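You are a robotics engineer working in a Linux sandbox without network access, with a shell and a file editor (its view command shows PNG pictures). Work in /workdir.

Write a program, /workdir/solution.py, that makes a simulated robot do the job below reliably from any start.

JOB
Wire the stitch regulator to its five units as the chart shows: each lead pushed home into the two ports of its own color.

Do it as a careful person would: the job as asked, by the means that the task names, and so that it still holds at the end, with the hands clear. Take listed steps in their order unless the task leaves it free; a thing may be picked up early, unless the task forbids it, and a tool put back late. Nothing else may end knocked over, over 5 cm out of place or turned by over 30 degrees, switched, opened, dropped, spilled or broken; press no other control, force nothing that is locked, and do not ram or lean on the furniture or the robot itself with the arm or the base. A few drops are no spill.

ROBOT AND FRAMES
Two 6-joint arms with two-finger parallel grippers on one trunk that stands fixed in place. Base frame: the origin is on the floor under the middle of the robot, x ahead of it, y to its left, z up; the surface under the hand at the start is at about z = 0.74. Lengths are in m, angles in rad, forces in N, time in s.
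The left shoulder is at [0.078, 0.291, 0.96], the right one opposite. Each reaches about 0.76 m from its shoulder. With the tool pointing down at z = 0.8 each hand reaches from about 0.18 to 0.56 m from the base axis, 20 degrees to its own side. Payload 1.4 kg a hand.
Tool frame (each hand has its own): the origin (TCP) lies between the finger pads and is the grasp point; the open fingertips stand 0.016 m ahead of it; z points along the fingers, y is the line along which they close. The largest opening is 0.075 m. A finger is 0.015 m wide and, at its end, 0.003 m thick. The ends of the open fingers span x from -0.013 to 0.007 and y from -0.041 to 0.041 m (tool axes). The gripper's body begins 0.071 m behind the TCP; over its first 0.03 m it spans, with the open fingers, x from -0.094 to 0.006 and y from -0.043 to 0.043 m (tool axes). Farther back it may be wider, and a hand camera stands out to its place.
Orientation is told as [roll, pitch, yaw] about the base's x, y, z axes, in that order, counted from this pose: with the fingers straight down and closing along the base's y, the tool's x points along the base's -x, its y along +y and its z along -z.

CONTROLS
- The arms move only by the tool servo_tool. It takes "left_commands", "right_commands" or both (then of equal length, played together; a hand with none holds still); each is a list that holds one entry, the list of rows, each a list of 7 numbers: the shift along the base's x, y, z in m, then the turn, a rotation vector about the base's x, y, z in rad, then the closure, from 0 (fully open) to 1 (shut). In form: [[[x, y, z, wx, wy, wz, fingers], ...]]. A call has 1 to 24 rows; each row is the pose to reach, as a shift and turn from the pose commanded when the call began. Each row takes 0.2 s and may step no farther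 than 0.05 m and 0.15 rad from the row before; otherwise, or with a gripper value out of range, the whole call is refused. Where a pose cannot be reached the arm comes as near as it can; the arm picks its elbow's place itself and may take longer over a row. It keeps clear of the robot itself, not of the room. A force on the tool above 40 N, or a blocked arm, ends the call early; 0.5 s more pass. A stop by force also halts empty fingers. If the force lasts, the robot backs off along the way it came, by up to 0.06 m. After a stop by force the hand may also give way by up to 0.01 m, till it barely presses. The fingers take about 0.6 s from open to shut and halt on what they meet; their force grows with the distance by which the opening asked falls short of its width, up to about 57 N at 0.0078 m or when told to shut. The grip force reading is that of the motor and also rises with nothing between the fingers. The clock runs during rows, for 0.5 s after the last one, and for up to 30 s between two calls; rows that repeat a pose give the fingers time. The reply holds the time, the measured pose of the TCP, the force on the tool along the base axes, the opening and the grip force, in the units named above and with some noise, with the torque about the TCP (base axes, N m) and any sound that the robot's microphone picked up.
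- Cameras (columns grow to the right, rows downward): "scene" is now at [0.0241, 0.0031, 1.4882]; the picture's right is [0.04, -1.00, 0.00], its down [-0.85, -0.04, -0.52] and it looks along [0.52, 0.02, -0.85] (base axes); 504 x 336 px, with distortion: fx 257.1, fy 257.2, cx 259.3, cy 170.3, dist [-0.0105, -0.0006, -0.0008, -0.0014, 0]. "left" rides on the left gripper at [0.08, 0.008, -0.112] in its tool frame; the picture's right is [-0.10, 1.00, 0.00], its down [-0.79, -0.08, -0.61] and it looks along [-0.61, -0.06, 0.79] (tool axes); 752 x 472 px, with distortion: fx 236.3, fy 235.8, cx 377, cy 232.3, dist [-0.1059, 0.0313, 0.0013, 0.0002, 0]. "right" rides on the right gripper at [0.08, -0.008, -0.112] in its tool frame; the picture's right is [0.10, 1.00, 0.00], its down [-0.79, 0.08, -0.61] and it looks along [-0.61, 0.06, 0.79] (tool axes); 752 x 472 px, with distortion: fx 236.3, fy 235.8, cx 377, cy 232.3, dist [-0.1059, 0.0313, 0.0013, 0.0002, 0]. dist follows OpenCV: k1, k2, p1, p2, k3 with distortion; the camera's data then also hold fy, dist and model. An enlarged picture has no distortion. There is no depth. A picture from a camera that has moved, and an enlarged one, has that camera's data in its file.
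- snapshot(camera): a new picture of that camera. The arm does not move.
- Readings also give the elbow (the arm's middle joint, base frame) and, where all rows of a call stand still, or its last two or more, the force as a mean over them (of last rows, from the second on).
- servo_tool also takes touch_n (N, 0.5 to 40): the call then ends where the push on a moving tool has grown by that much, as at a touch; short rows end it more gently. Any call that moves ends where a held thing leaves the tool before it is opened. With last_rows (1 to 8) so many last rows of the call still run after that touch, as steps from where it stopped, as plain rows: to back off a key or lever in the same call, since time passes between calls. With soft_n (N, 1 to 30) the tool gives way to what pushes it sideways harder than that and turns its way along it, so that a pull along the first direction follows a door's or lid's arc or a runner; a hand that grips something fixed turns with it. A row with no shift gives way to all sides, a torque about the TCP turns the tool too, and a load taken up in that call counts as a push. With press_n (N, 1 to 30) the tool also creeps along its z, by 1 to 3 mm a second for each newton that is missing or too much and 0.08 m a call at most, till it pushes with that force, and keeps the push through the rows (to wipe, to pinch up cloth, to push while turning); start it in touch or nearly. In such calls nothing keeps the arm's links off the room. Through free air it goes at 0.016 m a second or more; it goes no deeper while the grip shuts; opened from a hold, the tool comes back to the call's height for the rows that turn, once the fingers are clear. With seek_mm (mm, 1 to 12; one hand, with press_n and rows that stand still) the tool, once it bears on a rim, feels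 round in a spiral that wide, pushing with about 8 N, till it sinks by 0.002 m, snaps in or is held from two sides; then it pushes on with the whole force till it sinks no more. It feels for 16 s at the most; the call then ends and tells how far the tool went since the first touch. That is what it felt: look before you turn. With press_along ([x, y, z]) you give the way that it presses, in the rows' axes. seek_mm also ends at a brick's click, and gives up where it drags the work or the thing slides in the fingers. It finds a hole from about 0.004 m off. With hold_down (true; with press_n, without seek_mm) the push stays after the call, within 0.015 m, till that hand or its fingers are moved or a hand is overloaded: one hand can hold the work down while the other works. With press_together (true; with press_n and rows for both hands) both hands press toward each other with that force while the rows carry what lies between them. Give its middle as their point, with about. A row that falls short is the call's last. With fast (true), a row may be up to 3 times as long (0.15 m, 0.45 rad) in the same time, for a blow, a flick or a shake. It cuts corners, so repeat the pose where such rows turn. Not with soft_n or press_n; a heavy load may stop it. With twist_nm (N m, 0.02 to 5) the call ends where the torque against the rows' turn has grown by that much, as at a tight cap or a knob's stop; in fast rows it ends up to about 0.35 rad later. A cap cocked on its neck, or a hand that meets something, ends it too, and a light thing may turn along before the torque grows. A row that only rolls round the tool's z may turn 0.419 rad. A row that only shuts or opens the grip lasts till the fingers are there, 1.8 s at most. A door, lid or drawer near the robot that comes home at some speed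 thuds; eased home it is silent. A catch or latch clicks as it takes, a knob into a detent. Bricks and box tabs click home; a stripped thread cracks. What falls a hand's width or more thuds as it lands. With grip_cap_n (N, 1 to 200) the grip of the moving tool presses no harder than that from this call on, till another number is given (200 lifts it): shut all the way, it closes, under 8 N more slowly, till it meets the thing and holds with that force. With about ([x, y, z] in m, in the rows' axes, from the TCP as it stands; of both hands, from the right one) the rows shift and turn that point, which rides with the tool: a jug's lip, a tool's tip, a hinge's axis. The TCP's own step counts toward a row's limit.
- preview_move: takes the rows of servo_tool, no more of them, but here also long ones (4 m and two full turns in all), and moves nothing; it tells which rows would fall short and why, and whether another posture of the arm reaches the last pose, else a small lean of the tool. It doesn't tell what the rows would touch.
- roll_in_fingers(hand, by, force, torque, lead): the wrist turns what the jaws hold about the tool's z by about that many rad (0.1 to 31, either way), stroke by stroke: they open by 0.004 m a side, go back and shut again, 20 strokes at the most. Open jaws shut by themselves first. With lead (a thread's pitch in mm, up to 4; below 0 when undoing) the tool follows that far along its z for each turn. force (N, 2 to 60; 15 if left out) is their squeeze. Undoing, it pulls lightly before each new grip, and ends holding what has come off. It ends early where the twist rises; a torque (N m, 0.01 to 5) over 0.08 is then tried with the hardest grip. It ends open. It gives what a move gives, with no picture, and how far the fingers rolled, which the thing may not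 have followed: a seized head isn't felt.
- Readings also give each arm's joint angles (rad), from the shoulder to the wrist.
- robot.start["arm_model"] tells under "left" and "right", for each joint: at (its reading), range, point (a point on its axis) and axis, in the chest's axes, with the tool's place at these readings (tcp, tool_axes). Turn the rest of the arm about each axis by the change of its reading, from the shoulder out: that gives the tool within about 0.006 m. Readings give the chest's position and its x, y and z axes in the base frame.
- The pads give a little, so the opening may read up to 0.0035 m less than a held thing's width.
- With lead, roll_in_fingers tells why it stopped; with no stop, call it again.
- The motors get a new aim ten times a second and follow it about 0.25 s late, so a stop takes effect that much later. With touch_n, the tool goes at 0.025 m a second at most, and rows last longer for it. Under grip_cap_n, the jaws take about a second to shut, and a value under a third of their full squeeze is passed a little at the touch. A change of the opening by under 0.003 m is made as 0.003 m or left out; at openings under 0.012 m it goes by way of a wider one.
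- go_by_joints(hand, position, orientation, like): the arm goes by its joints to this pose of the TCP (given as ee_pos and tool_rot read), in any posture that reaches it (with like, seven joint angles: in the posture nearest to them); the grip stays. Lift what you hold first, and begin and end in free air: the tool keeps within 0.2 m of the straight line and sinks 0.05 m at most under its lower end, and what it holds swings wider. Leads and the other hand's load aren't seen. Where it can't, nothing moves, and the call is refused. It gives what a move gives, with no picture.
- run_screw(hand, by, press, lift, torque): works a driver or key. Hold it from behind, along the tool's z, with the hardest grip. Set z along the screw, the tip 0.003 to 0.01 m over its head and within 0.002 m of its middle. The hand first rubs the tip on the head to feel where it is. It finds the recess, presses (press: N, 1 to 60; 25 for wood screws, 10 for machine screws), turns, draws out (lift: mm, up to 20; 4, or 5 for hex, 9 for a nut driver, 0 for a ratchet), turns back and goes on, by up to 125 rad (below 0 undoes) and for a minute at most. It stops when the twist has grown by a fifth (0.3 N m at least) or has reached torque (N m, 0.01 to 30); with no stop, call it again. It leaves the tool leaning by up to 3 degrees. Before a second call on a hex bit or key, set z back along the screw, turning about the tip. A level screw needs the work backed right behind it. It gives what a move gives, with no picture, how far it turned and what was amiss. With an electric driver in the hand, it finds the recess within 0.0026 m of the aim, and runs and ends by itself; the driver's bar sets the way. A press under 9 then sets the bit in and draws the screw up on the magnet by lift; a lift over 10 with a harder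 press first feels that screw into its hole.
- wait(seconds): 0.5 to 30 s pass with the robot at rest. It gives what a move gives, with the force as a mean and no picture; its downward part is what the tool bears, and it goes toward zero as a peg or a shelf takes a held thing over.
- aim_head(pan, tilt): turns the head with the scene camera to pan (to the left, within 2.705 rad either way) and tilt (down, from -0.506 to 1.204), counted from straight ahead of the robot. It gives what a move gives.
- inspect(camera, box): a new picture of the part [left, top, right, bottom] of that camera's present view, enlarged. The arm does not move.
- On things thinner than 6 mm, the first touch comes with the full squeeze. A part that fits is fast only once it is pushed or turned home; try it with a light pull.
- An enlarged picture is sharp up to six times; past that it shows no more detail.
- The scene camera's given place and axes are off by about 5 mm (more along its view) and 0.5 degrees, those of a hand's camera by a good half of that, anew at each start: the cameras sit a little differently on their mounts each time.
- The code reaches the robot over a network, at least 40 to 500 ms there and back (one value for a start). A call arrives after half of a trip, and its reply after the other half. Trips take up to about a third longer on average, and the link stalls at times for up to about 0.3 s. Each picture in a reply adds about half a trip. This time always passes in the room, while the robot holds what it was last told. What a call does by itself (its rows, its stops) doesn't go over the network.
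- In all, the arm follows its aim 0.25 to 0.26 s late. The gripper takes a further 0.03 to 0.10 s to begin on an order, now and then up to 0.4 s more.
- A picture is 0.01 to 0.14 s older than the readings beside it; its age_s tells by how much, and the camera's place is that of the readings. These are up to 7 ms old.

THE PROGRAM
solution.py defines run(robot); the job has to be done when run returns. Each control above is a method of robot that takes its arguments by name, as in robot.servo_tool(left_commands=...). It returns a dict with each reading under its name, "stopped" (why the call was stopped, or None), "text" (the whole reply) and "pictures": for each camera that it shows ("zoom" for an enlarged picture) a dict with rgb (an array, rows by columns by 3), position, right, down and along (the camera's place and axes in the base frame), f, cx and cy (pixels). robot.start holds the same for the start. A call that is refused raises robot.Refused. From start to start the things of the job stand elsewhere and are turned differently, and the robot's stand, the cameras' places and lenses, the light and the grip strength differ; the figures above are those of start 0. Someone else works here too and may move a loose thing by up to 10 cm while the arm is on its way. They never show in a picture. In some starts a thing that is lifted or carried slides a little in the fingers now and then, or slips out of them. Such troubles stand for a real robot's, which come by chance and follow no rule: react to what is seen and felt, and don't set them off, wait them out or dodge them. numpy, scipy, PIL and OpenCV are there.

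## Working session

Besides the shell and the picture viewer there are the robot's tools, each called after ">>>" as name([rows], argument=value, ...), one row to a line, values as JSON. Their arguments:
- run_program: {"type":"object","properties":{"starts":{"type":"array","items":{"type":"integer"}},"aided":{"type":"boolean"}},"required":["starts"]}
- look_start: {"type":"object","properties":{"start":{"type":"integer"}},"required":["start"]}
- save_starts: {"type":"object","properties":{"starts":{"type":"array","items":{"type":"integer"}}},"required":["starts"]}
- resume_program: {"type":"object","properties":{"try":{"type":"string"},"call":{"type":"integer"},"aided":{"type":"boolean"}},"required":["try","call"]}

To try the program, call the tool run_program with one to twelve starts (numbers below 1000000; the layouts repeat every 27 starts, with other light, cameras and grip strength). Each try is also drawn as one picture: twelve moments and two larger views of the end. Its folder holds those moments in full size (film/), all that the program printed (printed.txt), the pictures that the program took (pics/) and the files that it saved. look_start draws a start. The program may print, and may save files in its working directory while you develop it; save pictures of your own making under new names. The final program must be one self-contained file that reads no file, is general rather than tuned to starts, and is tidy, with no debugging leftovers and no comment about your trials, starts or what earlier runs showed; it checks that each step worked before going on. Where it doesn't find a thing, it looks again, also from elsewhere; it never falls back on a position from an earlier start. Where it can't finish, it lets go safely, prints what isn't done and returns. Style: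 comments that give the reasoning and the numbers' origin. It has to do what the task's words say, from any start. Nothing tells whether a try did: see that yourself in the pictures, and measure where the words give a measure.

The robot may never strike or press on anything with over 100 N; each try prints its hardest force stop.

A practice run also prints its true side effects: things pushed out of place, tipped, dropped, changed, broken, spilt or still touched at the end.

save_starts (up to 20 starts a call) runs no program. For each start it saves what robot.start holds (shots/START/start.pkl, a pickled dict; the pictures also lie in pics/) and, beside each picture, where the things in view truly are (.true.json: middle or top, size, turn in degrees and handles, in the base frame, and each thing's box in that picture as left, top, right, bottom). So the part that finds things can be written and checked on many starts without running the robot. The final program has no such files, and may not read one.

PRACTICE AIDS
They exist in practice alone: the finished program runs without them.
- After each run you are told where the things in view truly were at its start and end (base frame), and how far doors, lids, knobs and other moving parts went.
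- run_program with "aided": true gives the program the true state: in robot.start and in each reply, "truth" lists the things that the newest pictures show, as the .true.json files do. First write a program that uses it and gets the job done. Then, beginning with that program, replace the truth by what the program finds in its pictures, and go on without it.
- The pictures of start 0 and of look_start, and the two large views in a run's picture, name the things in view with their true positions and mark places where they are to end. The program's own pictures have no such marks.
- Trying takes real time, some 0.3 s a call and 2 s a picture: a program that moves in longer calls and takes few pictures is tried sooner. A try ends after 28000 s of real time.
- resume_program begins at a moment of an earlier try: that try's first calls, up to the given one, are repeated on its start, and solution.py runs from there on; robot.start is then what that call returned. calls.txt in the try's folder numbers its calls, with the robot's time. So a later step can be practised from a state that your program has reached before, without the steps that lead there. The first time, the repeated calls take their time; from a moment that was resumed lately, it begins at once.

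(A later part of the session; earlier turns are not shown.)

```bash
cd /workdir; grep -v "sight\|SEATED" runs/059_start1025/notes.txt | cut -c1-230 | sed -n 3,140p
```

```text
12 left fingers [-1.8  1.1  1.3] [-0.1 -0.   0.1] 0.99
23 right fingers [ 1.4 -0.8 -3. ] [-0.2 -0.   0.2] 0.96
36 LAYOUT t=913 blu:(-191,-209 331)1.4 blu>bla gre>bla bla>yel bla>yel gre>yel
36 STEP 0.9 right blue (-191,-209 331) A 15 -> (-150,-60 74) 
39   see blue [-190.5 -204.5  -32.1] [ 90.    2.9 -28.6] 0.94 err [-4.  4.  1.] 90
41   see blue [-190.  -204.3  -31.6] [ 90.1   1.6 -28.8] 0.94 err [-4.  4.  1.] 89
43   see blue [-188.5 -205.   -32.8] [ 90.5  -1.2 -28.1] 0.82 err [-2.  3.  0.] 90
43   grasp miss [-2.5 -2.2  0.5] [ 0.6 -0.9  1.1]
44   width 0.014 held [-7.7  0.  15. ] [180.  -13.2 180. ] seen [-7.7  2.4 15. ] [-89.2 -13.2 179.3]
46   arc [ -79.4 -340.7  352.2] [ 179.4   59.9 -160.7] [('blue lead', array([-140., -342.,  187.])), ('blue plug', array([-172., -326.,    4.])), ('blue plug', array([ -60., -338.,  353.]))]
48   arc [ -81.3 -160.8  233.9] [ 179.6   39.6 -140.1] [('blue lead', array([-158., -220.,  108.])), ('blue plug', array([-143., -313.,  -27.])), ('blue plug', array([ -65., -154.,  229.]))]
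56 LAYOUT t=944 blu:(-143,-59 70)1.4(-155,-306 301)1.3 gre>bla bla>yel bla>yel gre>yel
56 STEP 0.9 right blue (-155,-306 301) A 38 ->  8
59   see blue [-155.  -305.6  -32.5] [ 89.5   2.3 -67.8] 0.99 err [-3. -0. -0.] 89
61   see blue [-154.5 -306.7  -32.8] [ 89.5   2.1 -67.9] 0.99 err [-3. -1. -1.] 89
63   see blue [-153.4 -307.8  -32.2] [ 89.5   2.2 -67.2] 0.96 err [-2. -2. -0.] 90
63   grasp miss [-2.2 -3.5 -2.5] [-0.6 -0.1  1.5]
64   width 0.014 held [-8.1  0.  17.5] [180.  -39.3 180. ] seen [-8.1  3.8 17.5] [-89.6 -39.3 179.1]
64   tipping [90. 90. 55.] 1 (-91,-332 270) [ 399.2 -330.   758.5] [ 55.    0.  -89.9]
71 LAYOUT t=970 blu:(-144,-59 51)1.9(-69,-311 313)1.3 gre>bla bla>yel bla>yel gre>yel red>blu
71 STEP 1.7 right blue (-144,-59 51) A 35 ->  6
74   see blue [-144.8  -55.5  -33. ] [-0.  -0.2 52.5] 0.98 err [-5.  6.  2.] 2
76   see blue [-143.7  -54.7  -32.9] [ 0.6 -1.4 52.1] 0.99 err [-4.  7.  2.] 1
78   see blue [-143.3  -54.8  -32.3] [-0.2 -1.3 52.1] 0.96 err [-3.  7.  3.] 1
78   grasp miss [ 0.7 -0.3  0.7] [ 0.1 -1.2  1.9]
79   width 0.017 held [-3.9  0.  17.8] [180.  -33.9 180. ] seen [-3.9  0.3 17.8] [179.9 -33.9 179.6]
81   hold [1.2 0.1 0.8] [-0.1 -0.4 -0. ] 1.0 0.0168
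85   slid? [-0.2 -0.  -0.2] [-0.  0.  0.] 0.88 0.0168
88   plate [ 2.4 -7.2  1.6] [-0.  -0.4 -0.1] [-3.2 -0.2  0.4]  true [ 4. -9.  3.] -90.0 89
90   at 4 [-5.6 -1.2  0.6] [-0.4  0.1 -0.1] [-2.  -2.1  0.2]  true [-1. -2.  1.] -90.0 90
91   in [-0.1 -1.5 -2.8] [-0.2  1.   0.1] [-3.6 -1.7  0.5]  true [ 5. -3. -2.] -90.0 89
93   feel 0 [ 0.6 -1.  -2.7] [-0.1  0.8  0.1] [0.4 1.6 1.3]  true [ 5. -3. -2.] -90.0 89
95   at 4 [-3.4  0.1  2. ] [ 0.2 -0.6  0. ] [-1.4 -1.   0.6]  true [ 1. -1.  2.] -90.0 90
96   in [-0.5 -1.5 -3.2] [-0.3  0.7  0.1] [-5.2 -3.   1.5]  true [ 5. -3. -2.] -90.0 89
98   feel 0 [2.9 0.1 0.2] [ 0.2  0.1 -0. ] [-6.7 -2.3  0.7]  true [ 7. -2.  0.] -90.0 89
100   push 19 [ 9.6 -0.   0.3] [ 0.5 -0.5 -0. ] [-0.2  0.6 -4.7] snap true [14. -2.  0.] -90.0 90
101   straight [ 7.7  1.  -0.1] [ 0.2 -0.1  0.2] [-2.6 -2.4 -0.4]  true [14. -2.  0.] -90.0 90
103   push 24 [9.6 0.  0.1] [-0.1  0.2  0.1] [-3.4  0.5  3.2]  true [14. -2.  0.] -90.0 89
106   released true [13. -2.  0.] -90.0 90
110 LAYOUT t=1024 blu:(-78,-292 301)1.5 gre>bla bla>yel bla>yel gre>yel red>blu
110 STEP 3.9 right blue (-78,-292 301) A 38 ->  8
113   see blue [ -78.8 -291.6  -34.5] [ -0.   -0.7 -62.6] 1.0 err [-4.  1.  0.] -1
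115   see blue [ -78.9 -290.5  -33.9] [ -0.3  -0.1 -63.2] 0.96 err [-4.  2.  1.] -1
117   see blue [ -78.2 -290.9  -34.1] [ -0.4  -0.1 -62.1] 0.97 err [-4.  2.  1.] -0
117   grasp miss [-1.3 -2.7 -1.6] [ 0.1 -0.8  2.1]
118   width 0.017 held [-6.8  0.  17.7] [180.  -37.7 180. ] seen [-6.8  3.  17.7] [-179.5  -37.7  178.8]
120   hold [0.2 0.1 0.9] [ 0.7  0.4 -0.1] 0.81 0.017
124   slid? [ 0.  -0.  -0.1] [ 0. -0. -0.] 1.0 0.017
127   plate [  0.5 -17.3  -2.1] [-1.2 -0.1 -1.1] [-4.3 -3.1  0.1]  true [  4. -19.  -2.] -92.0 90
131   hold [-0.1  0.  -0.1] [-0.2  0.3  0. ] 0.91 0.017
135   slid? [-0. -0.  0.] [ 0.  0. -0.] 1.0 0.017
138   plate [  0.5 -13.6  -1.5] [-0.5  0.1 -0.8] [-5.3 -2.3  0.6]  true [  4. -15.  -1.] -91.0 90
140   at 4 [-8.9 -9.9 -5.6] [-1.4  0.7 -1.1] [-3.3 -4.3 -0.3]  true [ -4. -11.  -5.] -91.0 89
141   in [ -4.7 -10.5  -7.1] [-1.6  1.6 -1.2] [-4.5 -4.6  1.6]  true [ -0. -12.  -6.] -91.0 88
143   feel 0 [  0.4 -11.2  -4.5] [-1.3  0.4 -1.3] [-0.5 -2.1  1.1]  true [  4. -13.  -4.] -92.0 89
145   at 4 [-8.4 -9.8 -5.7] [-1.4  0.8 -1.2] [-4.6 -4.5  1.5]  true [ -4. -11.  -4.] -91.0 89
146   in [ -5.5 -10.8  -7.7] [-1.9  1.7 -1.1] [-3.3 -3.6  0.7]  true [ -1. -12.  -6.] -91.0 88
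148   feel 0 [  0.4 -10.4  -4. ] [-1.1  0.6 -1.1] [-2.5 -1.1  1.5]  true [  4. -12.  -3.] -91.0 89
150   at 4 [-10.3  -6.3  -4.2] [-0.7  1.2 -0.7] [-2.9 -3.7  0. ]  true [-5. -8. -3.] -91.0 89
151   in [-1.1 -8.  -4.2] [-1.   0.9 -0.8] [-0.6 -2.3 -0.8]  true [ 4. -9. -3.] -91.0 89
153   feel 0 [ 0.3 -7.3 -3.2] [-0.8  0.3 -0.6] [-1.2 -1.8 -0.5]  true [ 4. -9. -3.] -91.0 89
155   at 4 [-9.  -6.2 -5.3] [-0.5  0.7 -0.7] [-2.2 -3.4  0.9]  true [-4. -8. -4.] -91.0 89
156   in [-3.9 -6.8 -7.4] [-1.1  1.3 -0.6] [-2.7 -3.   0.8]  true [ 1. -9. -6.] -91.0 89
158   feel 0 [ 0.4 -7.4 -4.6] [-1.   0.6 -0.5] [-1.9 -1.4  0. ]  true [ 4. -9. -4.] -91.0 89
160   at 4 [-9.5 -5.4 -4.1] [-0.6  1.1 -0.9] [-2.8 -4.4  0.5]  true [-4. -8. -3.] -91.0 89
161   in [-2.3 -6.5 -5.6] [-1.1  0.9 -0.7] [-4.1 -3.5  0.6]  true [ 3. -9. -4.] -91.0 89
163   feel 0 [ 0.3 -7.3 -4.2] [-0.8  0.6 -0.5] [-0.8 -1.4 -0.4]  true [ 4. -9. -4.] -91.0 89
165   at 4 [-6.1 -6.1 -2.6] [-0.5  0.6 -0.3] [-2.8 -3.2  0.4]  true [-1. -8. -1.] -90.0 89
166   in [-3.5 -7.3 -6.3] [-0.7  1.3 -0.4] [-3.  -1.4  0.3]  true [ 2. -9. -5.] -91.0 89
168   feel 0 [ 0.4 -7.  -3.6] [-0.5  0.5 -0.7] [-1.1 -2.6 -0.5]  true [ 4. -9. -3.] -91.0 89
172   hold [ 0. -0. -0.] [-0.5  0.   0. ] 1.0 0.017
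178   plate [ 0.6 -9.  -0.5] [0.1 0.1 0. ] [-4.6 -1.2  0.4]  true [  4. -11.   0.] -90.0 90
180   at 4 [-9.8 -5.6 -3.9] [-0.6  1.  -0.3] [-3.  -2.9  0.5]  true [-5. -8. -3.] -91.0 89
181   in [-3.7 -6.4 -5.8] [-0.8  1.4 -0.5] [-2.8 -3.3 -0.7]  true [ 1. -9. -5.] -91.0 89
183   feel 0 [ 0.5 -7.2 -3.7] [-0.5  0.5 -0.8] [-4.5 -3.8  0.1]  true [ 4. -9. -3.] -91.0 89
185   at 4 [-9.5 -5.2 -5.4] [-0.8  1.2 -0.5] [-3.9 -3.9 -0.3]  true [-5. -7. -4.] -91.0 89
186   in [-0.4 -8.4 -4.5] [-0.8  1.  -1. ] [-3.5 -2.7 -0.1]  true [  4. -10.  -3.] -91.0 89
188   feel 0 [ 0.4 -7.7 -3.8] [-0.8  0.6 -0.7] [-5.8 -2.4  0.3]  true [  4. -10.  -3.] -91.0 89
190   at 4 [-8.5 -7.3 -2.6] [-1.   0.9 -0.8] [-0.2 -2.6 -0.5]  true [-3. -8. -2.] -91.0 89
191   in [-2.  -6.9 -5.2] [-1.   1.  -0.7] [-2.5 -3.2  0.1]  true [ 3. -8. -4.] -91.0 89
193   feel 0 [ 0.5 -7.  -4.3] [-0.7  0.6 -0.6] [-1.5 -2.4  0.3]  true [ 4. -9. -4.] -91.0 89
195   at 4 [-9.8 -5.2 -6.6] [-0.6  0.9 -0.2] [-4.  -2.8 -0.4]  true [-5. -7. -6.] -90.0 89
196   in [-3.4 -6.3 -8.4] [-1.   1.4 -0.5] [-3.7 -3.3 -0.4]  true [ 2. -8. -7.] -91.0 89
198   feel 0 [ 0.4 -6.8 -6.2] [-0.7  0.6 -0.7] [-1.7 -1.9 -2.8]  true [ 4. -9. -6.] -91.0 89
200   at 4 [-9.9 -5.2 -4.9] [-1.   1.3 -0.4] [-3.3 -2.8  0.1]  true [-5. -7. -3.] -91.0 89
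201   in [-3.2 -6.6 -5.4] [-1.2  1.2 -0.9] [-1.7 -3.1 -0.3]  true [ 2. -8. -4.] -91.0 89
203   feel 0 [ 0.4 -6.9 -3.5] [-0.9  0.3 -0.6] [-2.3 -1.9  1.9]  true [ 4. -9. -3.] -91.0 90
205   at 4 [-10.3  -5.2  -4. ] [-0.5  1.  -0.6] [-3.3 -3.2  0.2]  true [-5. -7. -3.] -91.0 89
206   in [-1.8 -9.  -4.5] [-0.8  1.  -0.6] [-3.6 -1.2  1.1]  true [  4. -10.  -3.] -91.0 89
208   feel 0 [ 0.6 -8.2 -3. ] [-0.6  0.7 -0.6] [-1.6 -3.1  0.1]  true [  4. -10.  -2.] -91.0 89
212   hold [ 0.  -0.  -0.1] [-0.3 -0.   0. ] 1.0 0.017
218   plate [ 0.6 -8.4 -0.8] [ 0.1 -0.2  0.1] [-3.5 -2.   1.1]  true [  4. -10.  -1.] -90.0 90
220   at 4 [-9.3 -5.2 -5.5] [-0.9  0.8 -0.5] [-3.4 -3.9  0.8]  true [-4. -7. -4.] -91.0 89
221   in [-1.8 -8.3 -5.3] [-0.7  1.2 -0.9] [-2.6 -2.5  0.9]  true [  3. -10.  -4.] -91.0 89
223   feel 0 [ 0.5 -7.8 -3.6] [-0.6  0.5 -1. ] [-4.5 -3.1  0.8]  true [  4. -10.  -3.] -91.0 89
225   at 4 [-9.  -5.4 -6.1] [-1.   0.9 -0.3] [-2.8 -2.5  0.3]  true [-4. -7. -5.] -91.0 89
226   in [-2.1 -7.8 -5.8] [-0.7  1.2 -1.1] [-2.6 -3.1  1.2]  true [ 2. -9. -5.] -91.0 89
228   feel 0 [ 0.3 -7.  -4. ] [-0.8  0.7 -0.8] [-2.2 -2.1 -0.1]  true [ 4. -9. -3.] -91.0 89
230   at 4 [-10.9  -5.6  -5.5] [-0.8  1.3 -0.4] [-3.1 -2.9 -0.9]  true [-6. -7. -4.] -91.0 89
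231   in [-0.5 -8.4 -5.2] [-0.9  1.1 -1. ] [-3.9 -3.6 -0.9]  true [  4. -10.  -4.] -91.0 89
233   feel 0 [ 0.3 -7.4 -4.8] [-0.6  0.5 -0.7] [-1.6 -0.6 -0.4]  true [ 4. -9. -4.] -91.0 89
235   at 4 [-9.2 -5.5 -7.7] [-0.8  1.1 -0.4] [-2.8 -2.6  0.6]  true [-4. -7. -6.] -91.0 89
236   in [-2.5 -6.9 -8.2] [-1.1  1.2 -0.6] [-3.4 -2.5 -0.2]  true [ 3. -8. -7.] -91.0 89
238   feel 0 [ 0.5 -6.7 -6.5] [-0.6  0.7 -0.6] [-2.  -2.2 -0.2]  true [ 4. -9. -6.] -91.0 89
240   at 4 [-9.7 -5.5 -4.6] [-0.7  1.1 -0.9] [-2.6 -3.3  0.2]  true [-5. -7. -3.] -91.0 89
241   in [-3.9 -5.7 -7.9] [-1.4  1.6 -0.6] [-3.  -3.   1.1]  true [ 1. -7. -6.] -91.0 89
243   feel 0 [ 0.6 -6.4 -5.6] [-0.8  0.6 -0.6] [-4.3 -1.8  0.2]  true [ 4. -8. -5.] -91.0 89
245   at 4 [-9.2 -5.5 -2.9] [-0.7  0.7 -0. ] [-1.9 -2.3  0.6]  true [-4. -8. -2.] -90.0 89
246   in [-0.6 -7.2 -3.7] [-0.3  0.9 -0.8] [-3.1 -2.7  1.4]  true [ 4. -9. -3.] -91.0 89
248   feel 0 [ 0.4 -7.2 -3.1] [-0.1  0.7 -0.7] [-2.3 -1.   0.6]  true [ 4. -9. -2.] -91.0 89
252   hold [ 0.1  0.  -0.1] [-0. -0.  0.] 1.0 0.017
252 SETBACK the plug did not go in
259 LAYOUT t=1259 blu:(-78,-285 297)1.9 gre>bla bla>yel bla>yel gre>yel
259 STEP 2.1 right blue (-78,-291 298) A 38 ->  8
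262   see blue [ -78.2 -286.9  -35.2] [  0.1  -0.3 -63.7] 0.99 err [-5. -1. -1.] 0
264   see blue [ -78.6 -285.4  -34.5] [ -0.6   0.4 -64.2] 0.97 err [-5.  0. -1.] -0
266   see blue [ -78.1 -285.5  -35.1] [ -0.4   0.3 -63.2] 0.97 err [-5.  0. -1.] 1
266   grasp miss [-1.5 -2.9 -0.1] [-1.4  1.   1.1]
267   width 0.0168 held [-6.1  0.  18.9] [180. -38. 180.] seen [-6.1  3.1 18.9] [-179.4  -38.   179.1]
269   hold [ 0.8  0.  -0. ] [ 0.3  0.2 -0.1] 1.0 0.0168
273   slid? [ 0. -0. -0.] [ 0. -0. -0.] 1.0 0.0168
276   plate [ 0.9 -4.9  0.8] [ 0.5 -0.2  0.8] [-6.3  0.7 -0.1]  true [ 5. -7.  1.] -90.0 90
280   plate [ 0.8 -9.4  0.7] [ 0.6 -0.2  0.4] [-5.6 -0.3 -0.1]  true [  4. -12.   1.] -90.0 90
282   at 4 [-6.4 -2.  -0.5] [-0.   0.2 -0.2] [-1.9 -0.2  0.4]  true [-1. -3.  0.] -91.0 90
283   in [-0.4  0.2 -1.2] [0.1 0.7 0.2] [-3.6  0.   0.6]  true [ 5. -1.  0.] -90.0 89
285   feel 0 [ 2.5  1.  -0.2] [0.2 0.1 0.1] [-3.8 -0.8 -0.9]  true [ 7. -1.  0.] -91.0 90
287   push 19 [9.5 0.6 0. ] [ 0.1 -0.7  0.2] [-6.5 -1.2 -1.2] snap true [13. -2.  0.] -90.0 90
289   push 24 [ 9.7  0.6 -0. ] [ 0.2 -0.6  0.5] [-4.6 -0.1  1.7]  true [14. -2.  0.] -90.0 90
292   released true [13. -2.  0.] -90.0 90
296 LAYOUT t=1309  gre>bla bla>yel bla>yel gre>yel blu>red
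```

View /workdir/runs/059_start1025/film.png

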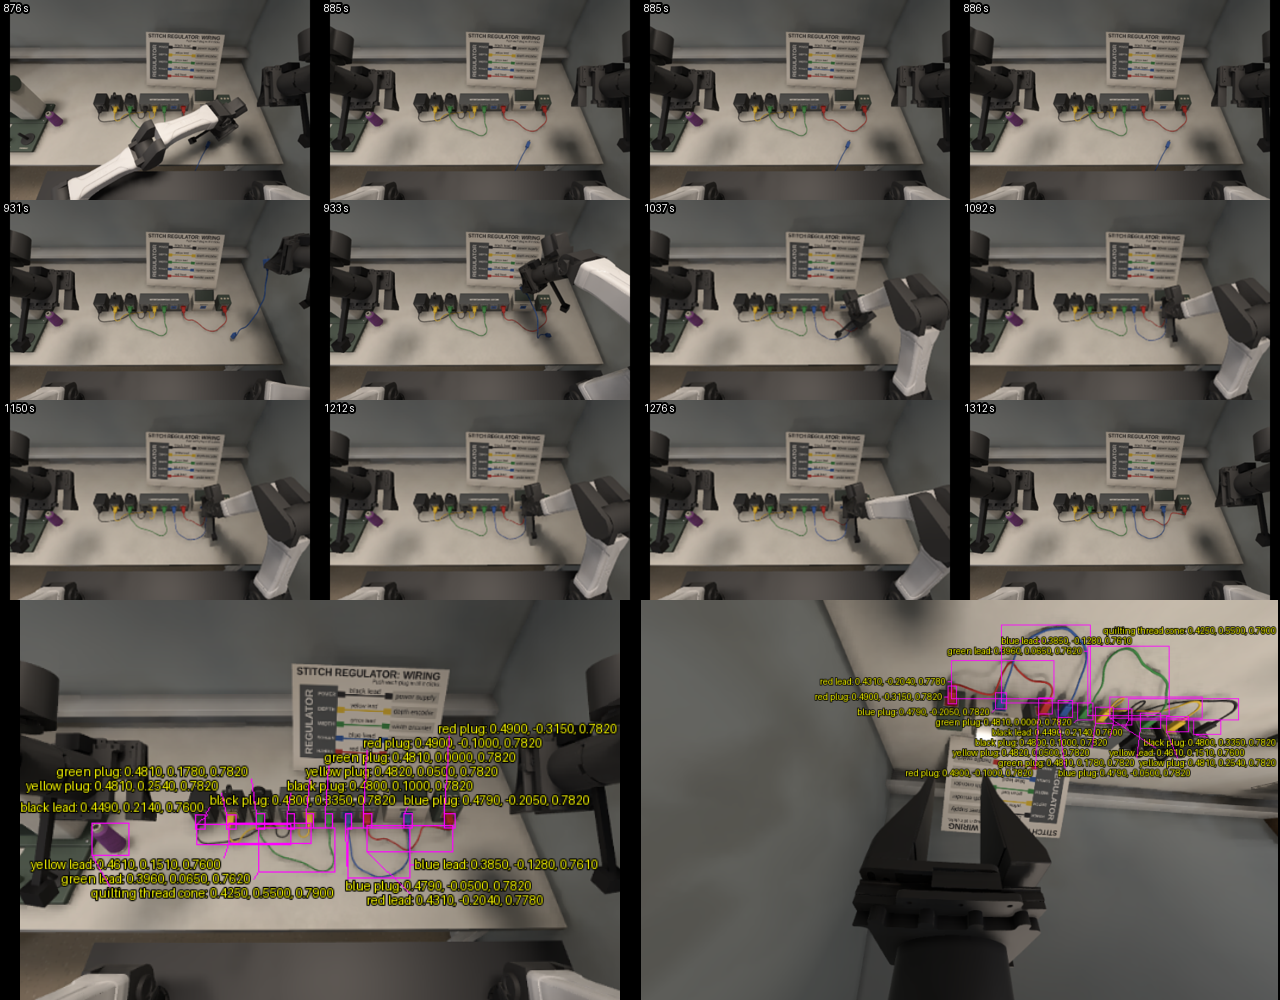

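```bash
cd /workdir; python3 final.py; wc -l solution.py; sed -n 1,420p solution.py
```

```text
unused def run
undefined set() lines 1964 longest 120
1964 solution.py
"""Wires the stitch regulator to its five units: each lead goes into the two ports of its colour.

The job is a loop of single steps, each planned from a new look of the head over the table:
  - lay a plug so that a hand can take it pointing at its port, or clear it from under a lead to come;
  - fetch a lead back from the table's edge;
  - take a plug, feel for the port's plate and mouth, and push until the catch snaps;
  - push once more on a plug that is seen to stand out.
A step that does not work out ends with the plug put down and the hand parked. The next look then finds
things as they are, which also covers plugs that have slipped, sprung back or been moved by someone else.

The arms' readings are some millimetres and degrees off, and a port takes a tip from 1.5 mm off. So each hand
steers by its own camera, which sees the fingers, the plug and the row of ports alike.
Lengths are in metres and angles in radians, unless a line says otherwise.
"""
import itertools
from collections import Counter, defaultdict, namedtuple
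from contextlib import suppress

import cv2
import numpy as np
from scipy.linalg import block_diag
from scipy.ndimage import gaussian_filter1d, map_coordinates
from scipy.spatial.distance import cdist
from scipy.spatial.transform import Rotation

# ---------------------------------------------------------------------------
# The things of the job, as measured in enlarged pictures
# ---------------------------------------------------------------------------
TABLE = 0.74
# The units stand fixed in one row. Each port: its colour and its place along the row,
# counted to the left from the regulator's middle port.
PORTS = [("black", 0.335), ("yellow", 0.255), ("green", 0.178),
         ("black", 0.100), ("yellow", 0.050), ("green", 0.0), ("blue", -0.050), ("red", -0.100),
         ("blue", -0.205), ("red", -0.315)]
PORT_Z = TABLE + 0.042
PLATE = np.array([0.01505, 0.01355])        # half width and height of a port's plate, inside its white frame
COLOURS = ["black", "yellow", "green", "blue", "red"]

# ---------------------------------------------------------------------------
# Geometry
# ---------------------------------------------------------------------------
X, Y, Z = np.eye(3)
DOWN = np.diag([-1.0, 1.0, -1.0])           # the tool's axes at roll = pitch = yaw = 0


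def turn(vector):
    return cv2.Rodrigues(np.asarray(vector, float))[0]


def turn_of(matrix):
    return Rotation.from_matrix(matrix).as_rotvec()


def unit(vector):
    return vector / np.linalg.norm(vector, axis=-1, keepdims=True)


def wrap(angle):
    return (angle + np.pi) % (2 * np.pi) - np.pi


class Pose:
    """A place p and axes R (as columns). Small changes are 6 numbers: a shift and a turn about p."""

    def __init__(self, p, R):
        self.p, self.R = np.array(p, float), np.array(R, float)

    def __matmul__(self, other):
        return Pose(self.p + self.R @ other.p, self.R @ other.R)

    def __call__(self, points):
        return np.asarray(points) @ self.R.T + self.p

    def __sub__(self, other):
        return np.r_[self.p - other.p, turn_of(self.R @ other.R.T)]

    def __add__(self, change):
        return Pose(self.p + change[:3], turn(change[3:]) @ self.R)

    def shifted(self, shift):
        return Pose(self.p + shift, self.R)

    def inv(self):
        return Pose(-self.R.T @ self.p, self.R.T)

    def heading(self):
        return np.arctan2(self.R[1, 0], self.R[0, 0])


def level(p, heading):
    return Pose(p, turn(Z * heading))


def aim(p, yaw, pitch):
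    """A tool pose: turned by yaw about the vertical, with the fingers leaning forward by pitch."""
    return Pose(p, turn(Z * yaw) @ turn(-Y * pitch) @ DOWN)


# ---------------------------------------------------------------------------
# Pictures
# ---------------------------------------------------------------------------
# Each colour's hue and half width of hue (degrees), and the saturation that it has at least.
HUES = {"yellow": (52, 26, 0.33), "green": (128, 42, 0.24), "blue": (218, 38, 0.3), "red": (356, 28, 0.35)}


class View:
    """A picture with its lens, and the camera's pose (axes: right, down, along)."""

    def __init__(self, picture, balance=None):
        rgb = np.asarray(picture["rgb"], "f4")[..., :3]
        if balance is None:
            # The light parts of a whole picture are mostly table, which is taken as grey.
            light = rgb.min(2)
            table = np.median(rgb[light >= np.percentile(light, 75)], axis=0) + 1
            balance = table.mean() / table
        self.rgb, self.balance = rgb * balance, balance
        u, _, v = np.linalg.svd(np.array([picture["right"], picture["down"], picture["along"]], float).T)
        self.told = self.pose = Pose(picture["position"], u @ v)
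        self.f = np.array([picture["f"], picture.get("fy", picture["f"])], float)
        self.centre = np.array([picture["cx"], picture["cy"]]) - 0.5     # given from the pixels' corners
        self.dist = np.array(picture.get("dist", np.zeros(5)), float)
        self.maps = {}

    def project(self, points, pose=None):
        pose = pose or self.pose
        seen = (np.asarray(points) - pose.p) @ pose.R
        depth = np.maximum(seen[..., 2], 1e-3)
        a, b = seen[..., 0] / depth, seen[..., 1] / depth
        k1, k2, p1, p2, _ = self.dist
        r = a * a + b * b
        gain = 1 + r * (k1 + r * k2) if k2 >= 0 else 1 + k1 * np.minimum(r, 4) + k2 * np.minimum(r, 4) ** 2
        return np.stack([a * gain + 2 * p1 * a * b + p2 * (r + 2 * a * a),
                         b * gain + p1 * (r + 2 * b * b) + 2 * p2 * a * b], -1) * self.f + self.centre

    def inside(self, uv, margin=1):
        height, width = self.rgb.shape[:2]
        return ((uv > margin) & (uv < np.array([width, height]) - 1 - margin)).all(-1)

    def warp(self, image, points):
        uv = np.clip(self.project(points), -9, 9999).astype("f4")
        return cv2.remap(image, uv[..., 0], uv[..., 1], cv2.INTER_LINEAR), self.inside(uv)

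    def map(self, name):
        """'white': the weakest channel. A colour's name: 0 to 1, how much each pixel has that colour."""
        if name not in self.maps:
            rgb = cv2.GaussianBlur(self.rgb, (0, 0), 0.6)
            if name == "white":
                value = rgb.min(2)
            else:
                # Saturation and hue, so that shade matters little; the 25 keeps the grain of dark parts out.
                strength = (rgb.max(2) - rgb.min(2)) / (rgb.max(2) + 25)
                hue, width, full = HUES[name]
                off = np.abs((cv2.cvtColor(rgb, cv2.COLOR_RGB2HSV)[..., 0] - hue + 180) % 360 - 180)
                value = np.clip(1.5 * strength / full - 0.5, 0, 1) * np.clip((width - off) / 10, 0, 1)
            self.maps[name] = value
        return self.maps[name]


class Camera:
    def __init__(self, robot, name):
        self.robot, self.name, self.lens = robot, name, None

    def whole(self):
        picture = self.robot.snapshot(camera=self.name)["pictures"][self.name]
        self.lens = View(picture, self.lens and self.lens.balance)
        return self.lens

    def enlarged(self, pose, at, zoom):
        """An enlarged picture round a point, for a camera that now has this pose."""
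        size = np.array(self.lens.rgb.shape[1::-1])
        half = size / (2 * zoom)
        middle = np.clip(self.lens.project(at, pose), half, size - half)
        box = [int(v) for v in (*(middle - half), *(middle + half))]
        return View(self.robot.inspect(camera=self.name, box=box)["pictures"]["zoom"], self.lens.balance)


def sample(image, uv):
    return map_coordinates(image, [uv[..., 1], uv[..., 0]], order=1, mode="nearest")


def solve(residual, spread, information, start=None, steps=6):
    """Robust Gauss-Newton. residual(x) has errors of about spread, with outliers; x has the prior mean 0
    and the given information matrix. Returns x, the data's own information and the last residuals."""
    x = np.zeros(len(information)) if start is None else np.array(start, float)
    for _ in range(steps):
        r = residual(x)
        J = np.stack([residual(x + d) - r for d in np.eye(len(x)) * 1e-6], 1) / 1e-6
        weight = 1 / (spread ** 2 + r ** 2)
        H = J.T @ (J * weight[:, None])
        x = x - np.linalg.solve(H + information, J.T @ (weight * r) + information @ x)
    return x, H, residual(x)


def best_fit(fits):
    """Of pairs (pose, share of an outline that fits), the one with the largest share."""
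    return max(fits, key=lambda fit: fit[1])


def information_of(*deviations):
    return np.diag(1 / np.hstack(deviations) ** 2)


def strongest(profiles, offsets):
    """Where each profile peaks (between its samples, by a parabola), and how high."""
    rows = np.arange(len(profiles))
    k = profiles[:, 1:-1].argmax(1) + 1
    a, b, c = profiles[rows, k - 1], profiles[rows, k], profiles[rows, k + 1]
    between = np.clip(0.5 * (a - c) / np.minimum(a - 2 * b + c, -1e-9), -1, 1)
    return offsets[k] + between * (offsets[1] - offsets[0]), np.where((b >= a) & (b >= c), b, 0)


# ---------------------------------------------------------------------------
# The row of ports. Its frame: origin in the regulator's middle port, x into the ports, y along the row.
# ---------------------------------------------------------------------------
def plate_spots(view, row, reach):
    """The middles of the coloured plates, each sought within reach of where it is expected."""
    step = 0.001
    span = np.arange(-reach - 0.02, reach + 0.02 + step / 2, step)
    a, b = np.abs(np.meshgrid(*[np.arange(-0.02, 0.02 + step / 2, step)] * 2))
    ring = ((a < PLATE[0]) & (b < PLATE[1]) & ((a > 0.006) | (b > 0.004))).astype("f4")
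    pattern = ring / ring.sum() - (1 - ring) / (1 - ring).sum()
    points, spots = [], []
    for colour, along in PORTS:
        if colour == "black":
            continue
        ys, zs = np.meshgrid(span + along, span)
        flat, _ = view.warp(view.map(colour), row(np.stack([0 * ys, ys, zs], -1)))
        _, score, _, (i, k) = cv2.minMaxLoc(cv2.matchTemplate(flat, pattern, cv2.TM_CCORR))
        if score > 0.45:
            points.append(row([0, along, 0]))
            spots.append(view.project(row([0, along + i * step - reach, k * step - reach])))
    return np.array(points), np.array(spots)


def frame_edges(view, row, pose, reach):
    """Points on the inner edge of the plates' white frames: the model's point, the pixel found for it,
    the edge's normal there, and 2 * port + (1 if upright). Only edges with the plate's colour inside and
    white outside count."""
    t = np.linspace(-0.85, 0.85, 8)
    sides = [((s, u), (s, 0)) for s in (-1, 1) for u in t] + [((u, s), (0, s)) for s in (-1, 1) for u in t]
    spot = np.array([[0, along + a * PLATE[0], b * PLATE[1]] for _, along in PORTS for (a, b), _ in sides])
    out = np.array([[0, a, b] for _ in PORTS for _, (a, b) in sides], float)
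    port = np.repeat(np.arange(len(PORTS)), len(sides))
    offsets = np.arange(-reach, reach + 1e-9, 0.0001)
    uv = view.project(row(spot[:, None] + offsets[:, None] * out[:, None]), pose)
    white = view.map("white")
    found, rise = strongest(gaussian_filter1d(sample(white, uv), 2, axis=1, order=1), offsets)

    def pixel(shift):
        return view.project(row(spot + (found + shift)[:, None] * out), pose)

    edge, inner, line = pixel(0), pixel(-0.0017), pixel(0.0006)
    good = view.inside(uv).all(1) & (rise > 0) & (sample(white, line) > 1.25 * sample(white, inner) + 8)
    good &= np.linalg.norm(edge - inner, axis=1) > 0.7
    colours = np.array([colour for colour, _ in PORTS])[port]
    for colour in COLOURS[1:]:
        has = sample(view.map(colour), inner) > 0.3
        good &= np.where(colours == colour, has, ~has | (colours != "black"))
    good &= (colours != "black") | (sample(white, pixel(0.0026)) < 0.8 * sample(white, line))
    tangent = view.project(row(spot + found[:, None] * out + 1e-3 * np.cross(out, X)), pose) - edge
    normal = unit(tangent[:, ::-1] * [1, -1] + 1e-9)
    normal *= np.sign((normal * (edge - inner)).sum(1, keepdims=True))
    return row(spot)[good], edge[good], normal[good], (2 * port + (out[:, 1] != 0))[good]


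def fit_row(view, row, covariance, reach=0.0):
    """The camera's pose as the ports show it. Returns the change of view.pose, the picture's information
    on it and the number of edge points that fit at each port; None if too little of the row is seen."""
    prior = np.linalg.inv(covariance)
    change = np.zeros(6)
    if reach:
        points, spots = plate_spots(view, row, reach)
        if len(points):
            pixel = view.f[0] / np.linalg.norm(points - view.pose.p, axis=1)
            change, _, _ = solve(lambda x: ((view.project(points, view.pose + x) - spots) / pixel[:, None]).ravel(),
                                 0.002, prior, steps=12)
    # Blur draws the thin frame's inner edge inward; that shift, in pixels, is fitted as a seventh number.
    prior, change = block_diag(prior, 4.0 if view.dist.any() else 50.0), np.r_[change, 0]
    for band in (0.005, 0.003, 0.0015, 0.0012):
        points, edge, normal, kind = frame_edges(view, row, view.pose + change[:6], band)
        if len(points) < 16:
            return None
        spread = max(0.35, 0.12 * band * view.f[0] / np.linalg.norm(points - view.pose.p, axis=1).min())
        change, H, error = solve(lambda x: ((view.project(points, view.pose + x[:6]) - edge) * normal).sum(1) - x[6],
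                                 spread, prior, change, 4)
    fitting = np.abs(error) < 0.8
    fits = np.bincount(kind[fitting], minlength=2 * len(PORTS)).reshape(-1, 2).min(1)    # both ways, at each port
    information = H[:6, :6] - np.outer(H[:6, 6], H[6, :6]) / (H[6, 6] + prior[6, 6])
    return (change[:6], information, fits) if (fits >= 4).sum() >= 2 and fitting.mean() > 0.7 else None


# ---------------------------------------------------------------------------
# Plugs. A plug's frame: origin in the middle of its body, x toward its tip, z through its broad face.
# ---------------------------------------------------------------------------
BODY = np.array([0.015, 0.009, 0.0075])     # half sizes of the body, the same for all plugs
ROUNDING = 0.003                            # radius of the body's edges
ON_SIDE = BODY[[0, 2, 1]]                   # those of a plug that stands on its side
BOOT = 0.010                                # length of the cone that leads the cable out
# The metal tip: length, half width, half height.
TIPS = {"black": (0.010, 0.0028, 0.0028), "yellow": (0.013, 0.0058, 0.004), "green": (0.013, 0.0058, 0.004),
        "blue": (0.009, 0.006, 0.0023), "red": (0.030, 0.0032, 0.0032)}
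ROUND_TIPS = ("black", "red")               # these go in with the plug on its side too
CORNERS = np.array(list(itertools.product((-1, 1), repeat=3)), float)


def on_table(place, heading, body=BODY):
    """The pose of a plug that lies flat on the table under this place."""
    return level([*place[:2], TABLE + body[2]], heading)


def tip_corners(colour):
    length, width, height = TIPS[colour]
    return CORNERS * [length / 2, width, height] + X * (BODY[0] + length / 2)


def boot_corners(length=BOOT):
    width = np.where(CORNERS[:, :1] > 0, 0.004, 0.0022)
    return CORNERS * (X * length / 2 + width * (Y + Z)) - X * (BODY[0] + length / 2)


def covered(uv, outline, margin=0.0):
    hull = cv2.convexHull(np.float32(outline))
    return np.array([cv2.pointPolygonTest(hull, (float(u), float(v)), True) > -margin for u, v in uv], bool)


def body_outline(eye, body):
    """Points of the body's outline seen from eye, half a millimetre apart, with the outward direction and
    the outline's direction. The body is a core box with a ball rolled round it."""
    core = body - ROUNDING
    points, outs, alongs = [], [], []
    for signs in CORNERS:
        corner = signs * core
        ray = unit(corner - eye)
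        across = unit(np.cross(ray, Y if abs(ray[1]) < 0.7 else X))
        for angle in np.arange(0, 2 * np.pi, 0.0005 / ROUNDING):
            out = np.cos(angle) * across + np.sin(angle) * np.cross(ray, across)
            if (out * signs).min() > 0.05:
                points.append(corner + (ROUNDING - 0.0001) * out)       # the corners are cut a little flat
                outs.append(out)
                alongs.append(np.cross(ray, out))
        for axis in np.flatnonzero(signs > 0):
            along = np.eye(3)[axis]
            out = unit(np.cross(along, ray))
            out *= np.sign(out @ signs)
            if (out * signs).min() > -0.02:
                length = 2 * core[axis]
                for t in np.linspace(0, length, int(length * np.linalg.norm(np.cross(along, ray)) / 0.0005) + 2):
                    points.append(corner - t * along + ROUNDING * out)
                    outs.append(out)
                    alongs.append(along)
    return np.array(points), np.array(outs), np.array(alongs)


def plug_edges(view, plug, colour, reach, hidden, body):
    """Points of the body's outline (plug frame), the pixels found for them and the normals there."""
    eye = plug.inv()(view.pose.p)
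    points, outs, alongs = body_outline(eye, body)
    uv = view.project(plug(points))
    pixel = view.f[0] / np.linalg.norm(eye)
    free = ~covered(uv, view.project(plug(boot_corners(BOOT + 0.004))), 0.001 * pixel)
    if hidden:
        free &= ~hidden(points, plug(points))
    if eye[0] > 0:
        free &= ~covered(uv, view.project(plug(tip_corners(colour))), 0.0005 * pixel)
    points, outs, alongs = points[free], outs[free], alongs[free]
    offsets = np.arange(-reach, reach + 1e-9, 0.0001)
    lines = points[:, None] + offsets[:, None] * outs[:, None]
    # Each profile is the mean of three side by side, against the grain of the picture.
    uv = np.stack([view.project(plug(lines + s * alongs[:, None])) for s in (-0.0004, 0, 0.0004)])
    rgb = np.log(np.stack([sample(view.rgb[..., c], uv).mean(0) for c in range(3)], -1) + 15)
    slope = gaussian_filter1d(rgb, 1.5, axis=1, order=1)
    if colour == "black":
        has = None
        strength = np.abs(slope.mean(2))
        least = 0.012
    else:
        has = sample(view.map(colour), uv).mean(0)
        fall = np.maximum(-gaussian_filter1d(has, 2.5, axis=1, order=1), 0)
        strength = np.sqrt(np.linalg.norm(slope, axis=2) * fall)
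        least = 0.025
    found, height = strongest(strength * np.exp(-0.5 * (offsets / reach) ** 2), offsets)
    edge = view.project(plug(points + found[:, None] * outs))
    tangent = view.project(plug(points + found[:, None] * outs + 1e-3 * alongs)) - edge
    good = view.inside(uv[1]).all(1) & (height > least)
    return points[good], edge[good], unit(tangent[:, ::-1] * [1, -1] + 1e-9)[good], len(points)


def fit_plug(view, plug, colour, deviations, bands=(0.003, 0.002, 0.001, 0.0007), hidden=None, body=BODY):
    """Refines a plug's pose on its outline. deviations: how far the pose may be off, along and about
    the plug's axes. hidden tells which points to leave out. Returns the pose and the share of the outline
    that fits."""
    def moved(x):
        return plug @ Pose(x[:3], turn(x[3:]))

    prior = information_of(deviations)
    pixel = view.f[0] / np.linalg.norm(plug.p - view.pose.p)
    change = np.zeros(6)
    for band in bands:
        points, edge, normal, count = plug_edges(view, moved(change), colour, band, hidden, body)
        if len(points) < 10:
            return plug, 0.0
        change, _, error = solve(lambda x: ((view.project(moved(x)(points)) - edge) * normal).sum(1),
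                                 max(0.6, 0.2 * band * pixel), prior, change, 4)
    return moved(change), (np.abs(error) < max(0.7, 0.0003 * pixel)).sum() / count


def plane(xs, ys, z):
    return np.stack([*np.meshgrid(xs, ys), np.full((len(ys), len(xs)), z)], -1)


def from_above(view, colour, xs, ys, z, dark=0.7):
    """The picture laid onto a level plane: how much each spot has the lead's colour, and where it is in view."""
    grid = plane(xs, ys, z)
    if colour != "black":
        return view.warp(view.map(colour), grid)
    # Black is what has no colour and less than the share dark of the light of the table round it.
    light, seen = view.warp(view.rgb.max(2), grid)
    light[~seen] = np.median(light[seen]) if seen.any() else 1
    size = int(0.04 / (xs[1] - xs[0])) | 1
    ground = cv2.morphologyEx(cv2.blur(light, (3, 3)), cv2.MORPH_CLOSE, np.ones((size, size)))
```

```bash
cd /workdir; sed -n 1,205p src/j_skills.py | grep -v "#DBG"
```

```text
# ---------------------------------------------------------------------------
# What a hand does
# ---------------------------------------------------------------------------
PADS = np.array([0, 0, 0.010])                      # tool frame: the middle of the patch by which a plug is held
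BESIDE_MOUTH = 0.008                                # where a tip is put on a port's plate to feel for it
PLATE_DEPTH = 0.0005                                # how deep a tip seems to be that leans on a port's plate
# Another lead may arch before a port and be pinched there. A plug that comes down close to the plate
# from this height gets it under its body instead.
OVER_PORT = 0.033
STIFFNESS = np.array([80, 80, 80, 10, 10, 10.0])    # of the joints, N m per rad, from their give under known pushes
# Force (N) and pitch (degrees), push by push. A plug takes up to 24 N; one that will not go is rocked a little.
PUSHES = [(19, 0), (24, 0), (24, 0), (24, -1), (24, 1), (27, -2), (27, 2)]


class Worker:
    """Carries out steps with one hand."""

    def __init__(self, hand, space):
        self.hand, self.space, self.row = hand, space, space.row
        self.calibrated = False
        self.held = None                    # the pose of the plug in the tool's frame
        self.body = BODY                    # its half sizes in that pose: along, between and across the pads
        self.held_share = 0.0               # the share of its outline that bore that pose out
        self.lifted = None                  # the tool's pose over the spot where it took that plug
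        self.seen = None                    # the pose of the plug that was last seen from near
        self.colour = self.port = None      # of the plug in work

    def travel(self, goal, height=CARRY):
        path = self.space.route(self.hand, goal, height)
        if path is None:
            raise Setback("no free way")
        self.hand.follow(path)

    def calibrate(self):
        """The camera's seat on the hand from the fingers, then the arm's errors from views of the row."""
        hand = self.hand
        hand.opening = OPENING
        for x, y, yaw in ((-0.19, 0.2, 0), (-0.17, 0.12, -25), (-0.20, 0.28, 20)):
            self.travel(aim(self.row([x, y * hand.side, 0.09]), np.radians(yaw) * hand.side, 0))
            hand.look()
            view = hand.look(hand.tool.p, 3)
            tool, share = fit_fingers(view, hand.tool)
            if share > 0.6:
                hand.mount = tool.inv() @ view.pose
                break
        else:
            raise Setback("the fingers were not made out")
        sightings = 0
        for x, y, z, yaw, pitch in ((-0.12, 0.2, 0.06, 0, 25), (-0.07, 0.06, 0.045, -15, 30),
                                    (-0.08, 0.22, 0.045, 20, 15), (-0.09, 0.12, 0.05, 0, 35),
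                                    (-0.10, 0.26, 0.05, -15, 30)):
            self.travel(aim(self.row([x, y * hand.side, z]), np.radians(yaw) * hand.side, np.radians(pitch)))
            sightings += self.sight()
            if sightings == 3:
                break
        if sightings < 2:
            raise Setback("the hand's camera did not find the ports")
        self.calibrated = True

    def prepare(self):
        self.hand.reset_command()
        if not self.calibrated:
            self.calibrate()

    def sight(self):
        view = self.hand.look()
        fits = self.hand.sight_row(view, self.row)
        return fits is not None

    # --- taking and laying ---
    def see(self, plug, search=False):
        """A new look at a plug on the table; with search, one that may lie 3 cm from where it is thought."""
        view = self.hand.look(plug.p, 3 if search else 4)
        fit, share = refine_plug(view, self.colour, plug, search)
        if share < 0.35:
            raise Setback("the plug is not where it was seen")
        self.seen = fit
        return fit

    def grasp_on(self, plug, backward, pitch):
        """The tool's pose on a plug as seen. The pads square a plug that is rolled by a few degrees, but
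        catch it by its edges if it lies aslant on a cable: then the hand slants with it, as far as it can.
        One that is rolled by 60 degrees or more is taken on its side."""
        roll, nose, heading = np.degrees(Rotation.from_matrix(plug.R).as_euler("xyz"))
        roll = (roll + 90) % 180 - 90
        tilt = np.copysign([np.interp(abs(roll), [4, 19, 40, 60], [0, 15, 15, 0]), np.clip(abs(nose) - 1.5, 0, 8)],
                           [roll, nose])
        for part in (1, 0.5, 0):
            slanted = Pose(plug.p, Rotation.from_euler("xyz", [*(part * tilt), heading], degrees=True).as_matrix())
            pose = grasp_pose(slanted, backward, pitch)
            if self.space.allows(self.hand, pose, 0):
                return pose
        raise Setback("the plug lies otherwise than planned")

    def is_round(self, plug, backward, pitch):
        """Whether the open fingers stand where they are to close."""
        miss = turn(-Z * plug.heading()) @ (self.hand.tool.p - self.grasp_on(plug, backward, pitch).p)
        for_plugging = self.port is not None and (abs(plug.R[2, 2]) > 0.75 or self.colour in ROUND_TIPS)
        return (np.abs(miss + Z * 0.0005) < ([0.0035, 0.005, 0.0025] if for_plugging else [0.005, 0.005, 0.004])).all()

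    def take(self, step):
        """Looks from ever nearer while the fingers come down. If they don't get there, one may stand on a
        plug that lies alongside. Then they are opened less and slid in from behind or in front of the body,
        which pushes that one aside. Returns the plug's roll between the pads."""
        hand, grasp = self.hand, (step.backward, step.pitch)
        hand.opening = GRASP_OPENING
        self.travel(self.grasp_on(step.plug, *grasp).shifted(Z * HOVER), CARRY + HOVER)
        plug = self.see(step.plug, search=True)
        if abs(wrap(plug.heading() - step.plug.heading())) > 0.6:
            raise Setback("the plug lies otherwise than planned")
        for along in (0, -0.028, 0.028):
            hand.move(self.grasp_on(plug, *grasp).shifted(Z * 0.016), step=0.015)
            plug = self.see(plug)
            start = self.grasp_on(plug, *grasp).shifted(turn(Z * plug.heading()) @ X * along)
            if along and self.space.allows(hand, start, 0):
                hand.opening = 2 * BODY[1] + 0.008
                hand.move(start.shifted(Z * 0.016), start, step=0.01, touching=True)
            for _ in range(2):
                hand.move(self.grasp_on(plug, *grasp), step=0.008, touching=True)
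                plug = self.see(plug)
                if self.is_round(plug, *grasp):
                    return self.close_on(plug, step.backward, anyhow=True)
        raise Setback("the fingers did not get round the plug")

    def take_anew(self, spot, pitch):
        """Sets the held plug down and takes it with this pitch. The fingers stay close on both sides, so that
        the cable cannot swing it away meanwhile; where it pushes or pulls it along them, they follow."""
        hand = self.hand
        self.set_down(spot)
        plug = hand.tool @ self.held
        plug = on_table(plug.p, plug.heading(), self.body)
        before = np.arcsin(hand.tool.R[:, 2] @ plug.R[:, 0])
        self.loosen(2 * self.body[1] + 0.003)
        leaning = [grasp_pose(plug, False, between) for between in np.linspace(before, pitch, 4)[1:]]
        hand.move(*leaning, step=0.01, touching=True)
        seen, share = self.see_between(hand.tool.inv() @ plug, 0.008, 0.0012, play=0.0015)
        moved = plug.inv() @ hand.tool @ seen
        if share > 0.7 and -0.0015 < moved.p[2] < 0.0045 and abs(moved.R[2, 0]) < 0.12:     # seen flat on the table
            plug = plug @ level(1.4 * moved.p * X, 0)       # it leans on a finger, which drags it part of the way
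        if not self.is_round(plug, False, pitch):
            hand.move(grasp_pose(plug, False, pitch), step=0.005, touching=True)
        self.close_on(plug, False)
        self.lift(0.008, 0.0012)

    def close_on(self, plug, backward, anyhow=False):
        """The pads centre and square the plug; its place along them and its pitch stay as seen. The opening
        reads 1 mm less than the width of what is held; a cable that is caught as well adds 1.5 mm or more.
        With anyhow, a plug that is held on its side or by its edges will do. Returns its roll between the
        pads as it was seen, or 0 if it can go into its port as it is held."""
        hand = self.hand
        seen = hand.tool.inv() @ plug
        along, across = unit(seen.R[:, 0] * [1, 0, 1]), -Y if backward else Y
        why = hand.grip(0)
        flat, on_side = np.abs(hand.width + 0.001 - 2 * BODY[1:]) < 0.0009
        by_edges = 0.015 < hand.width < 0.0217 and np.abs(seen.R[1, 1:]).min() > np.sin(np.radians(8))
        fit = flat or on_side and self.colour in ROUND_TIPS
        if why or not (fit or anyhow and (on_side or by_edges)):
            raise Setback(why or "the fingers do not hold the plug alone")
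        self.held = Pose(seen.p * [1, 0, 1], np.c_[along, across, np.cross(along, across)])
        self.body = ON_SIDE if on_side else BODY
        return 0 if fit else wrap(2 * turn_of((self.held.inv() @ seen).R)[0]) / 2

    def tip_over(self, roll, spots):
        """For a plug that is held on its side or by its edges: a bend or twist in its cable has stood it up, or
        it lay on something. It is let go on a free spot, rolled to within 35 degrees of flat, from where it falls
        flat. A cable springs back by 40 degrees, so the plug is first rolled that much beyond flat, as far as
        the arm can. If the cable stands it up again, other spots and the other flat side get their turn."""
        hand, space = self.hand, self.space
        needed = np.pi / 2 if hand.width < 0.0155 else abs(roll)
        tried = space.tippings[self.colour]
        nearer = {sense: 0 < -sense * roll < 1.35 for sense in (1, -1)}
        senses = sorted(nearer, key=lambda sense: sum(s == sense for s, _ in tried) // 2 - 1.5 * nearer[sense])
        spots = sorted(spots, key=lambda spot: sum(np.linalg.norm(spot.p - p) < 0.03 for _, p in tried))

        def rolled(spot, angle, heights, back=0.0):
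            for height in heights:
                pose = spot @ Pose(Z * height, turn(X * angle)) @ self.held.inv()
                if all(space.allows(hand, pose.shifted(-pose.R[:, 2] * way), 0.1) for way in {0, back}):
                    return pose
            return None

        for sense, most, spot in itertools.product(senses, np.radians([80, 55]), spots):
            goal = rolled(spot, sense * min(needed, np.radians(55)), (0.005, 0.011, 0.017), 0.03)
            beyond = goal and rolled(spot, sense * min(needed + np.radians(40), most), (0.03, 0.06, 0.09))
            there = beyond and space.route(hand, spot.shifted(Z * 0.035) @ self.held.inv(), CARRY)
            back = there and hand.path(beyond, goal, step=0.015, start=there[-1])
            if back and min(space.clearance(hand, q) for q in back) > 0:
                tried.append((sense, spot.p))
                hand.follow(there + back, touching=True)
                self.let_go(-goal.R[:, 2] * 0.03)       # along the fingers, or the lower one would carry it off
                return
        raise Setback("the plug does not lie flat")

    def set_down(self, spot, run_up=0.0):
        """Lowers the held plug onto the spot, coming from this far behind it."""
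        goal = spot.shifted(Z * (min(self.seen.p[2] - spot.p[2], 0.002) - 0.001)) @ self.held.inv()
```

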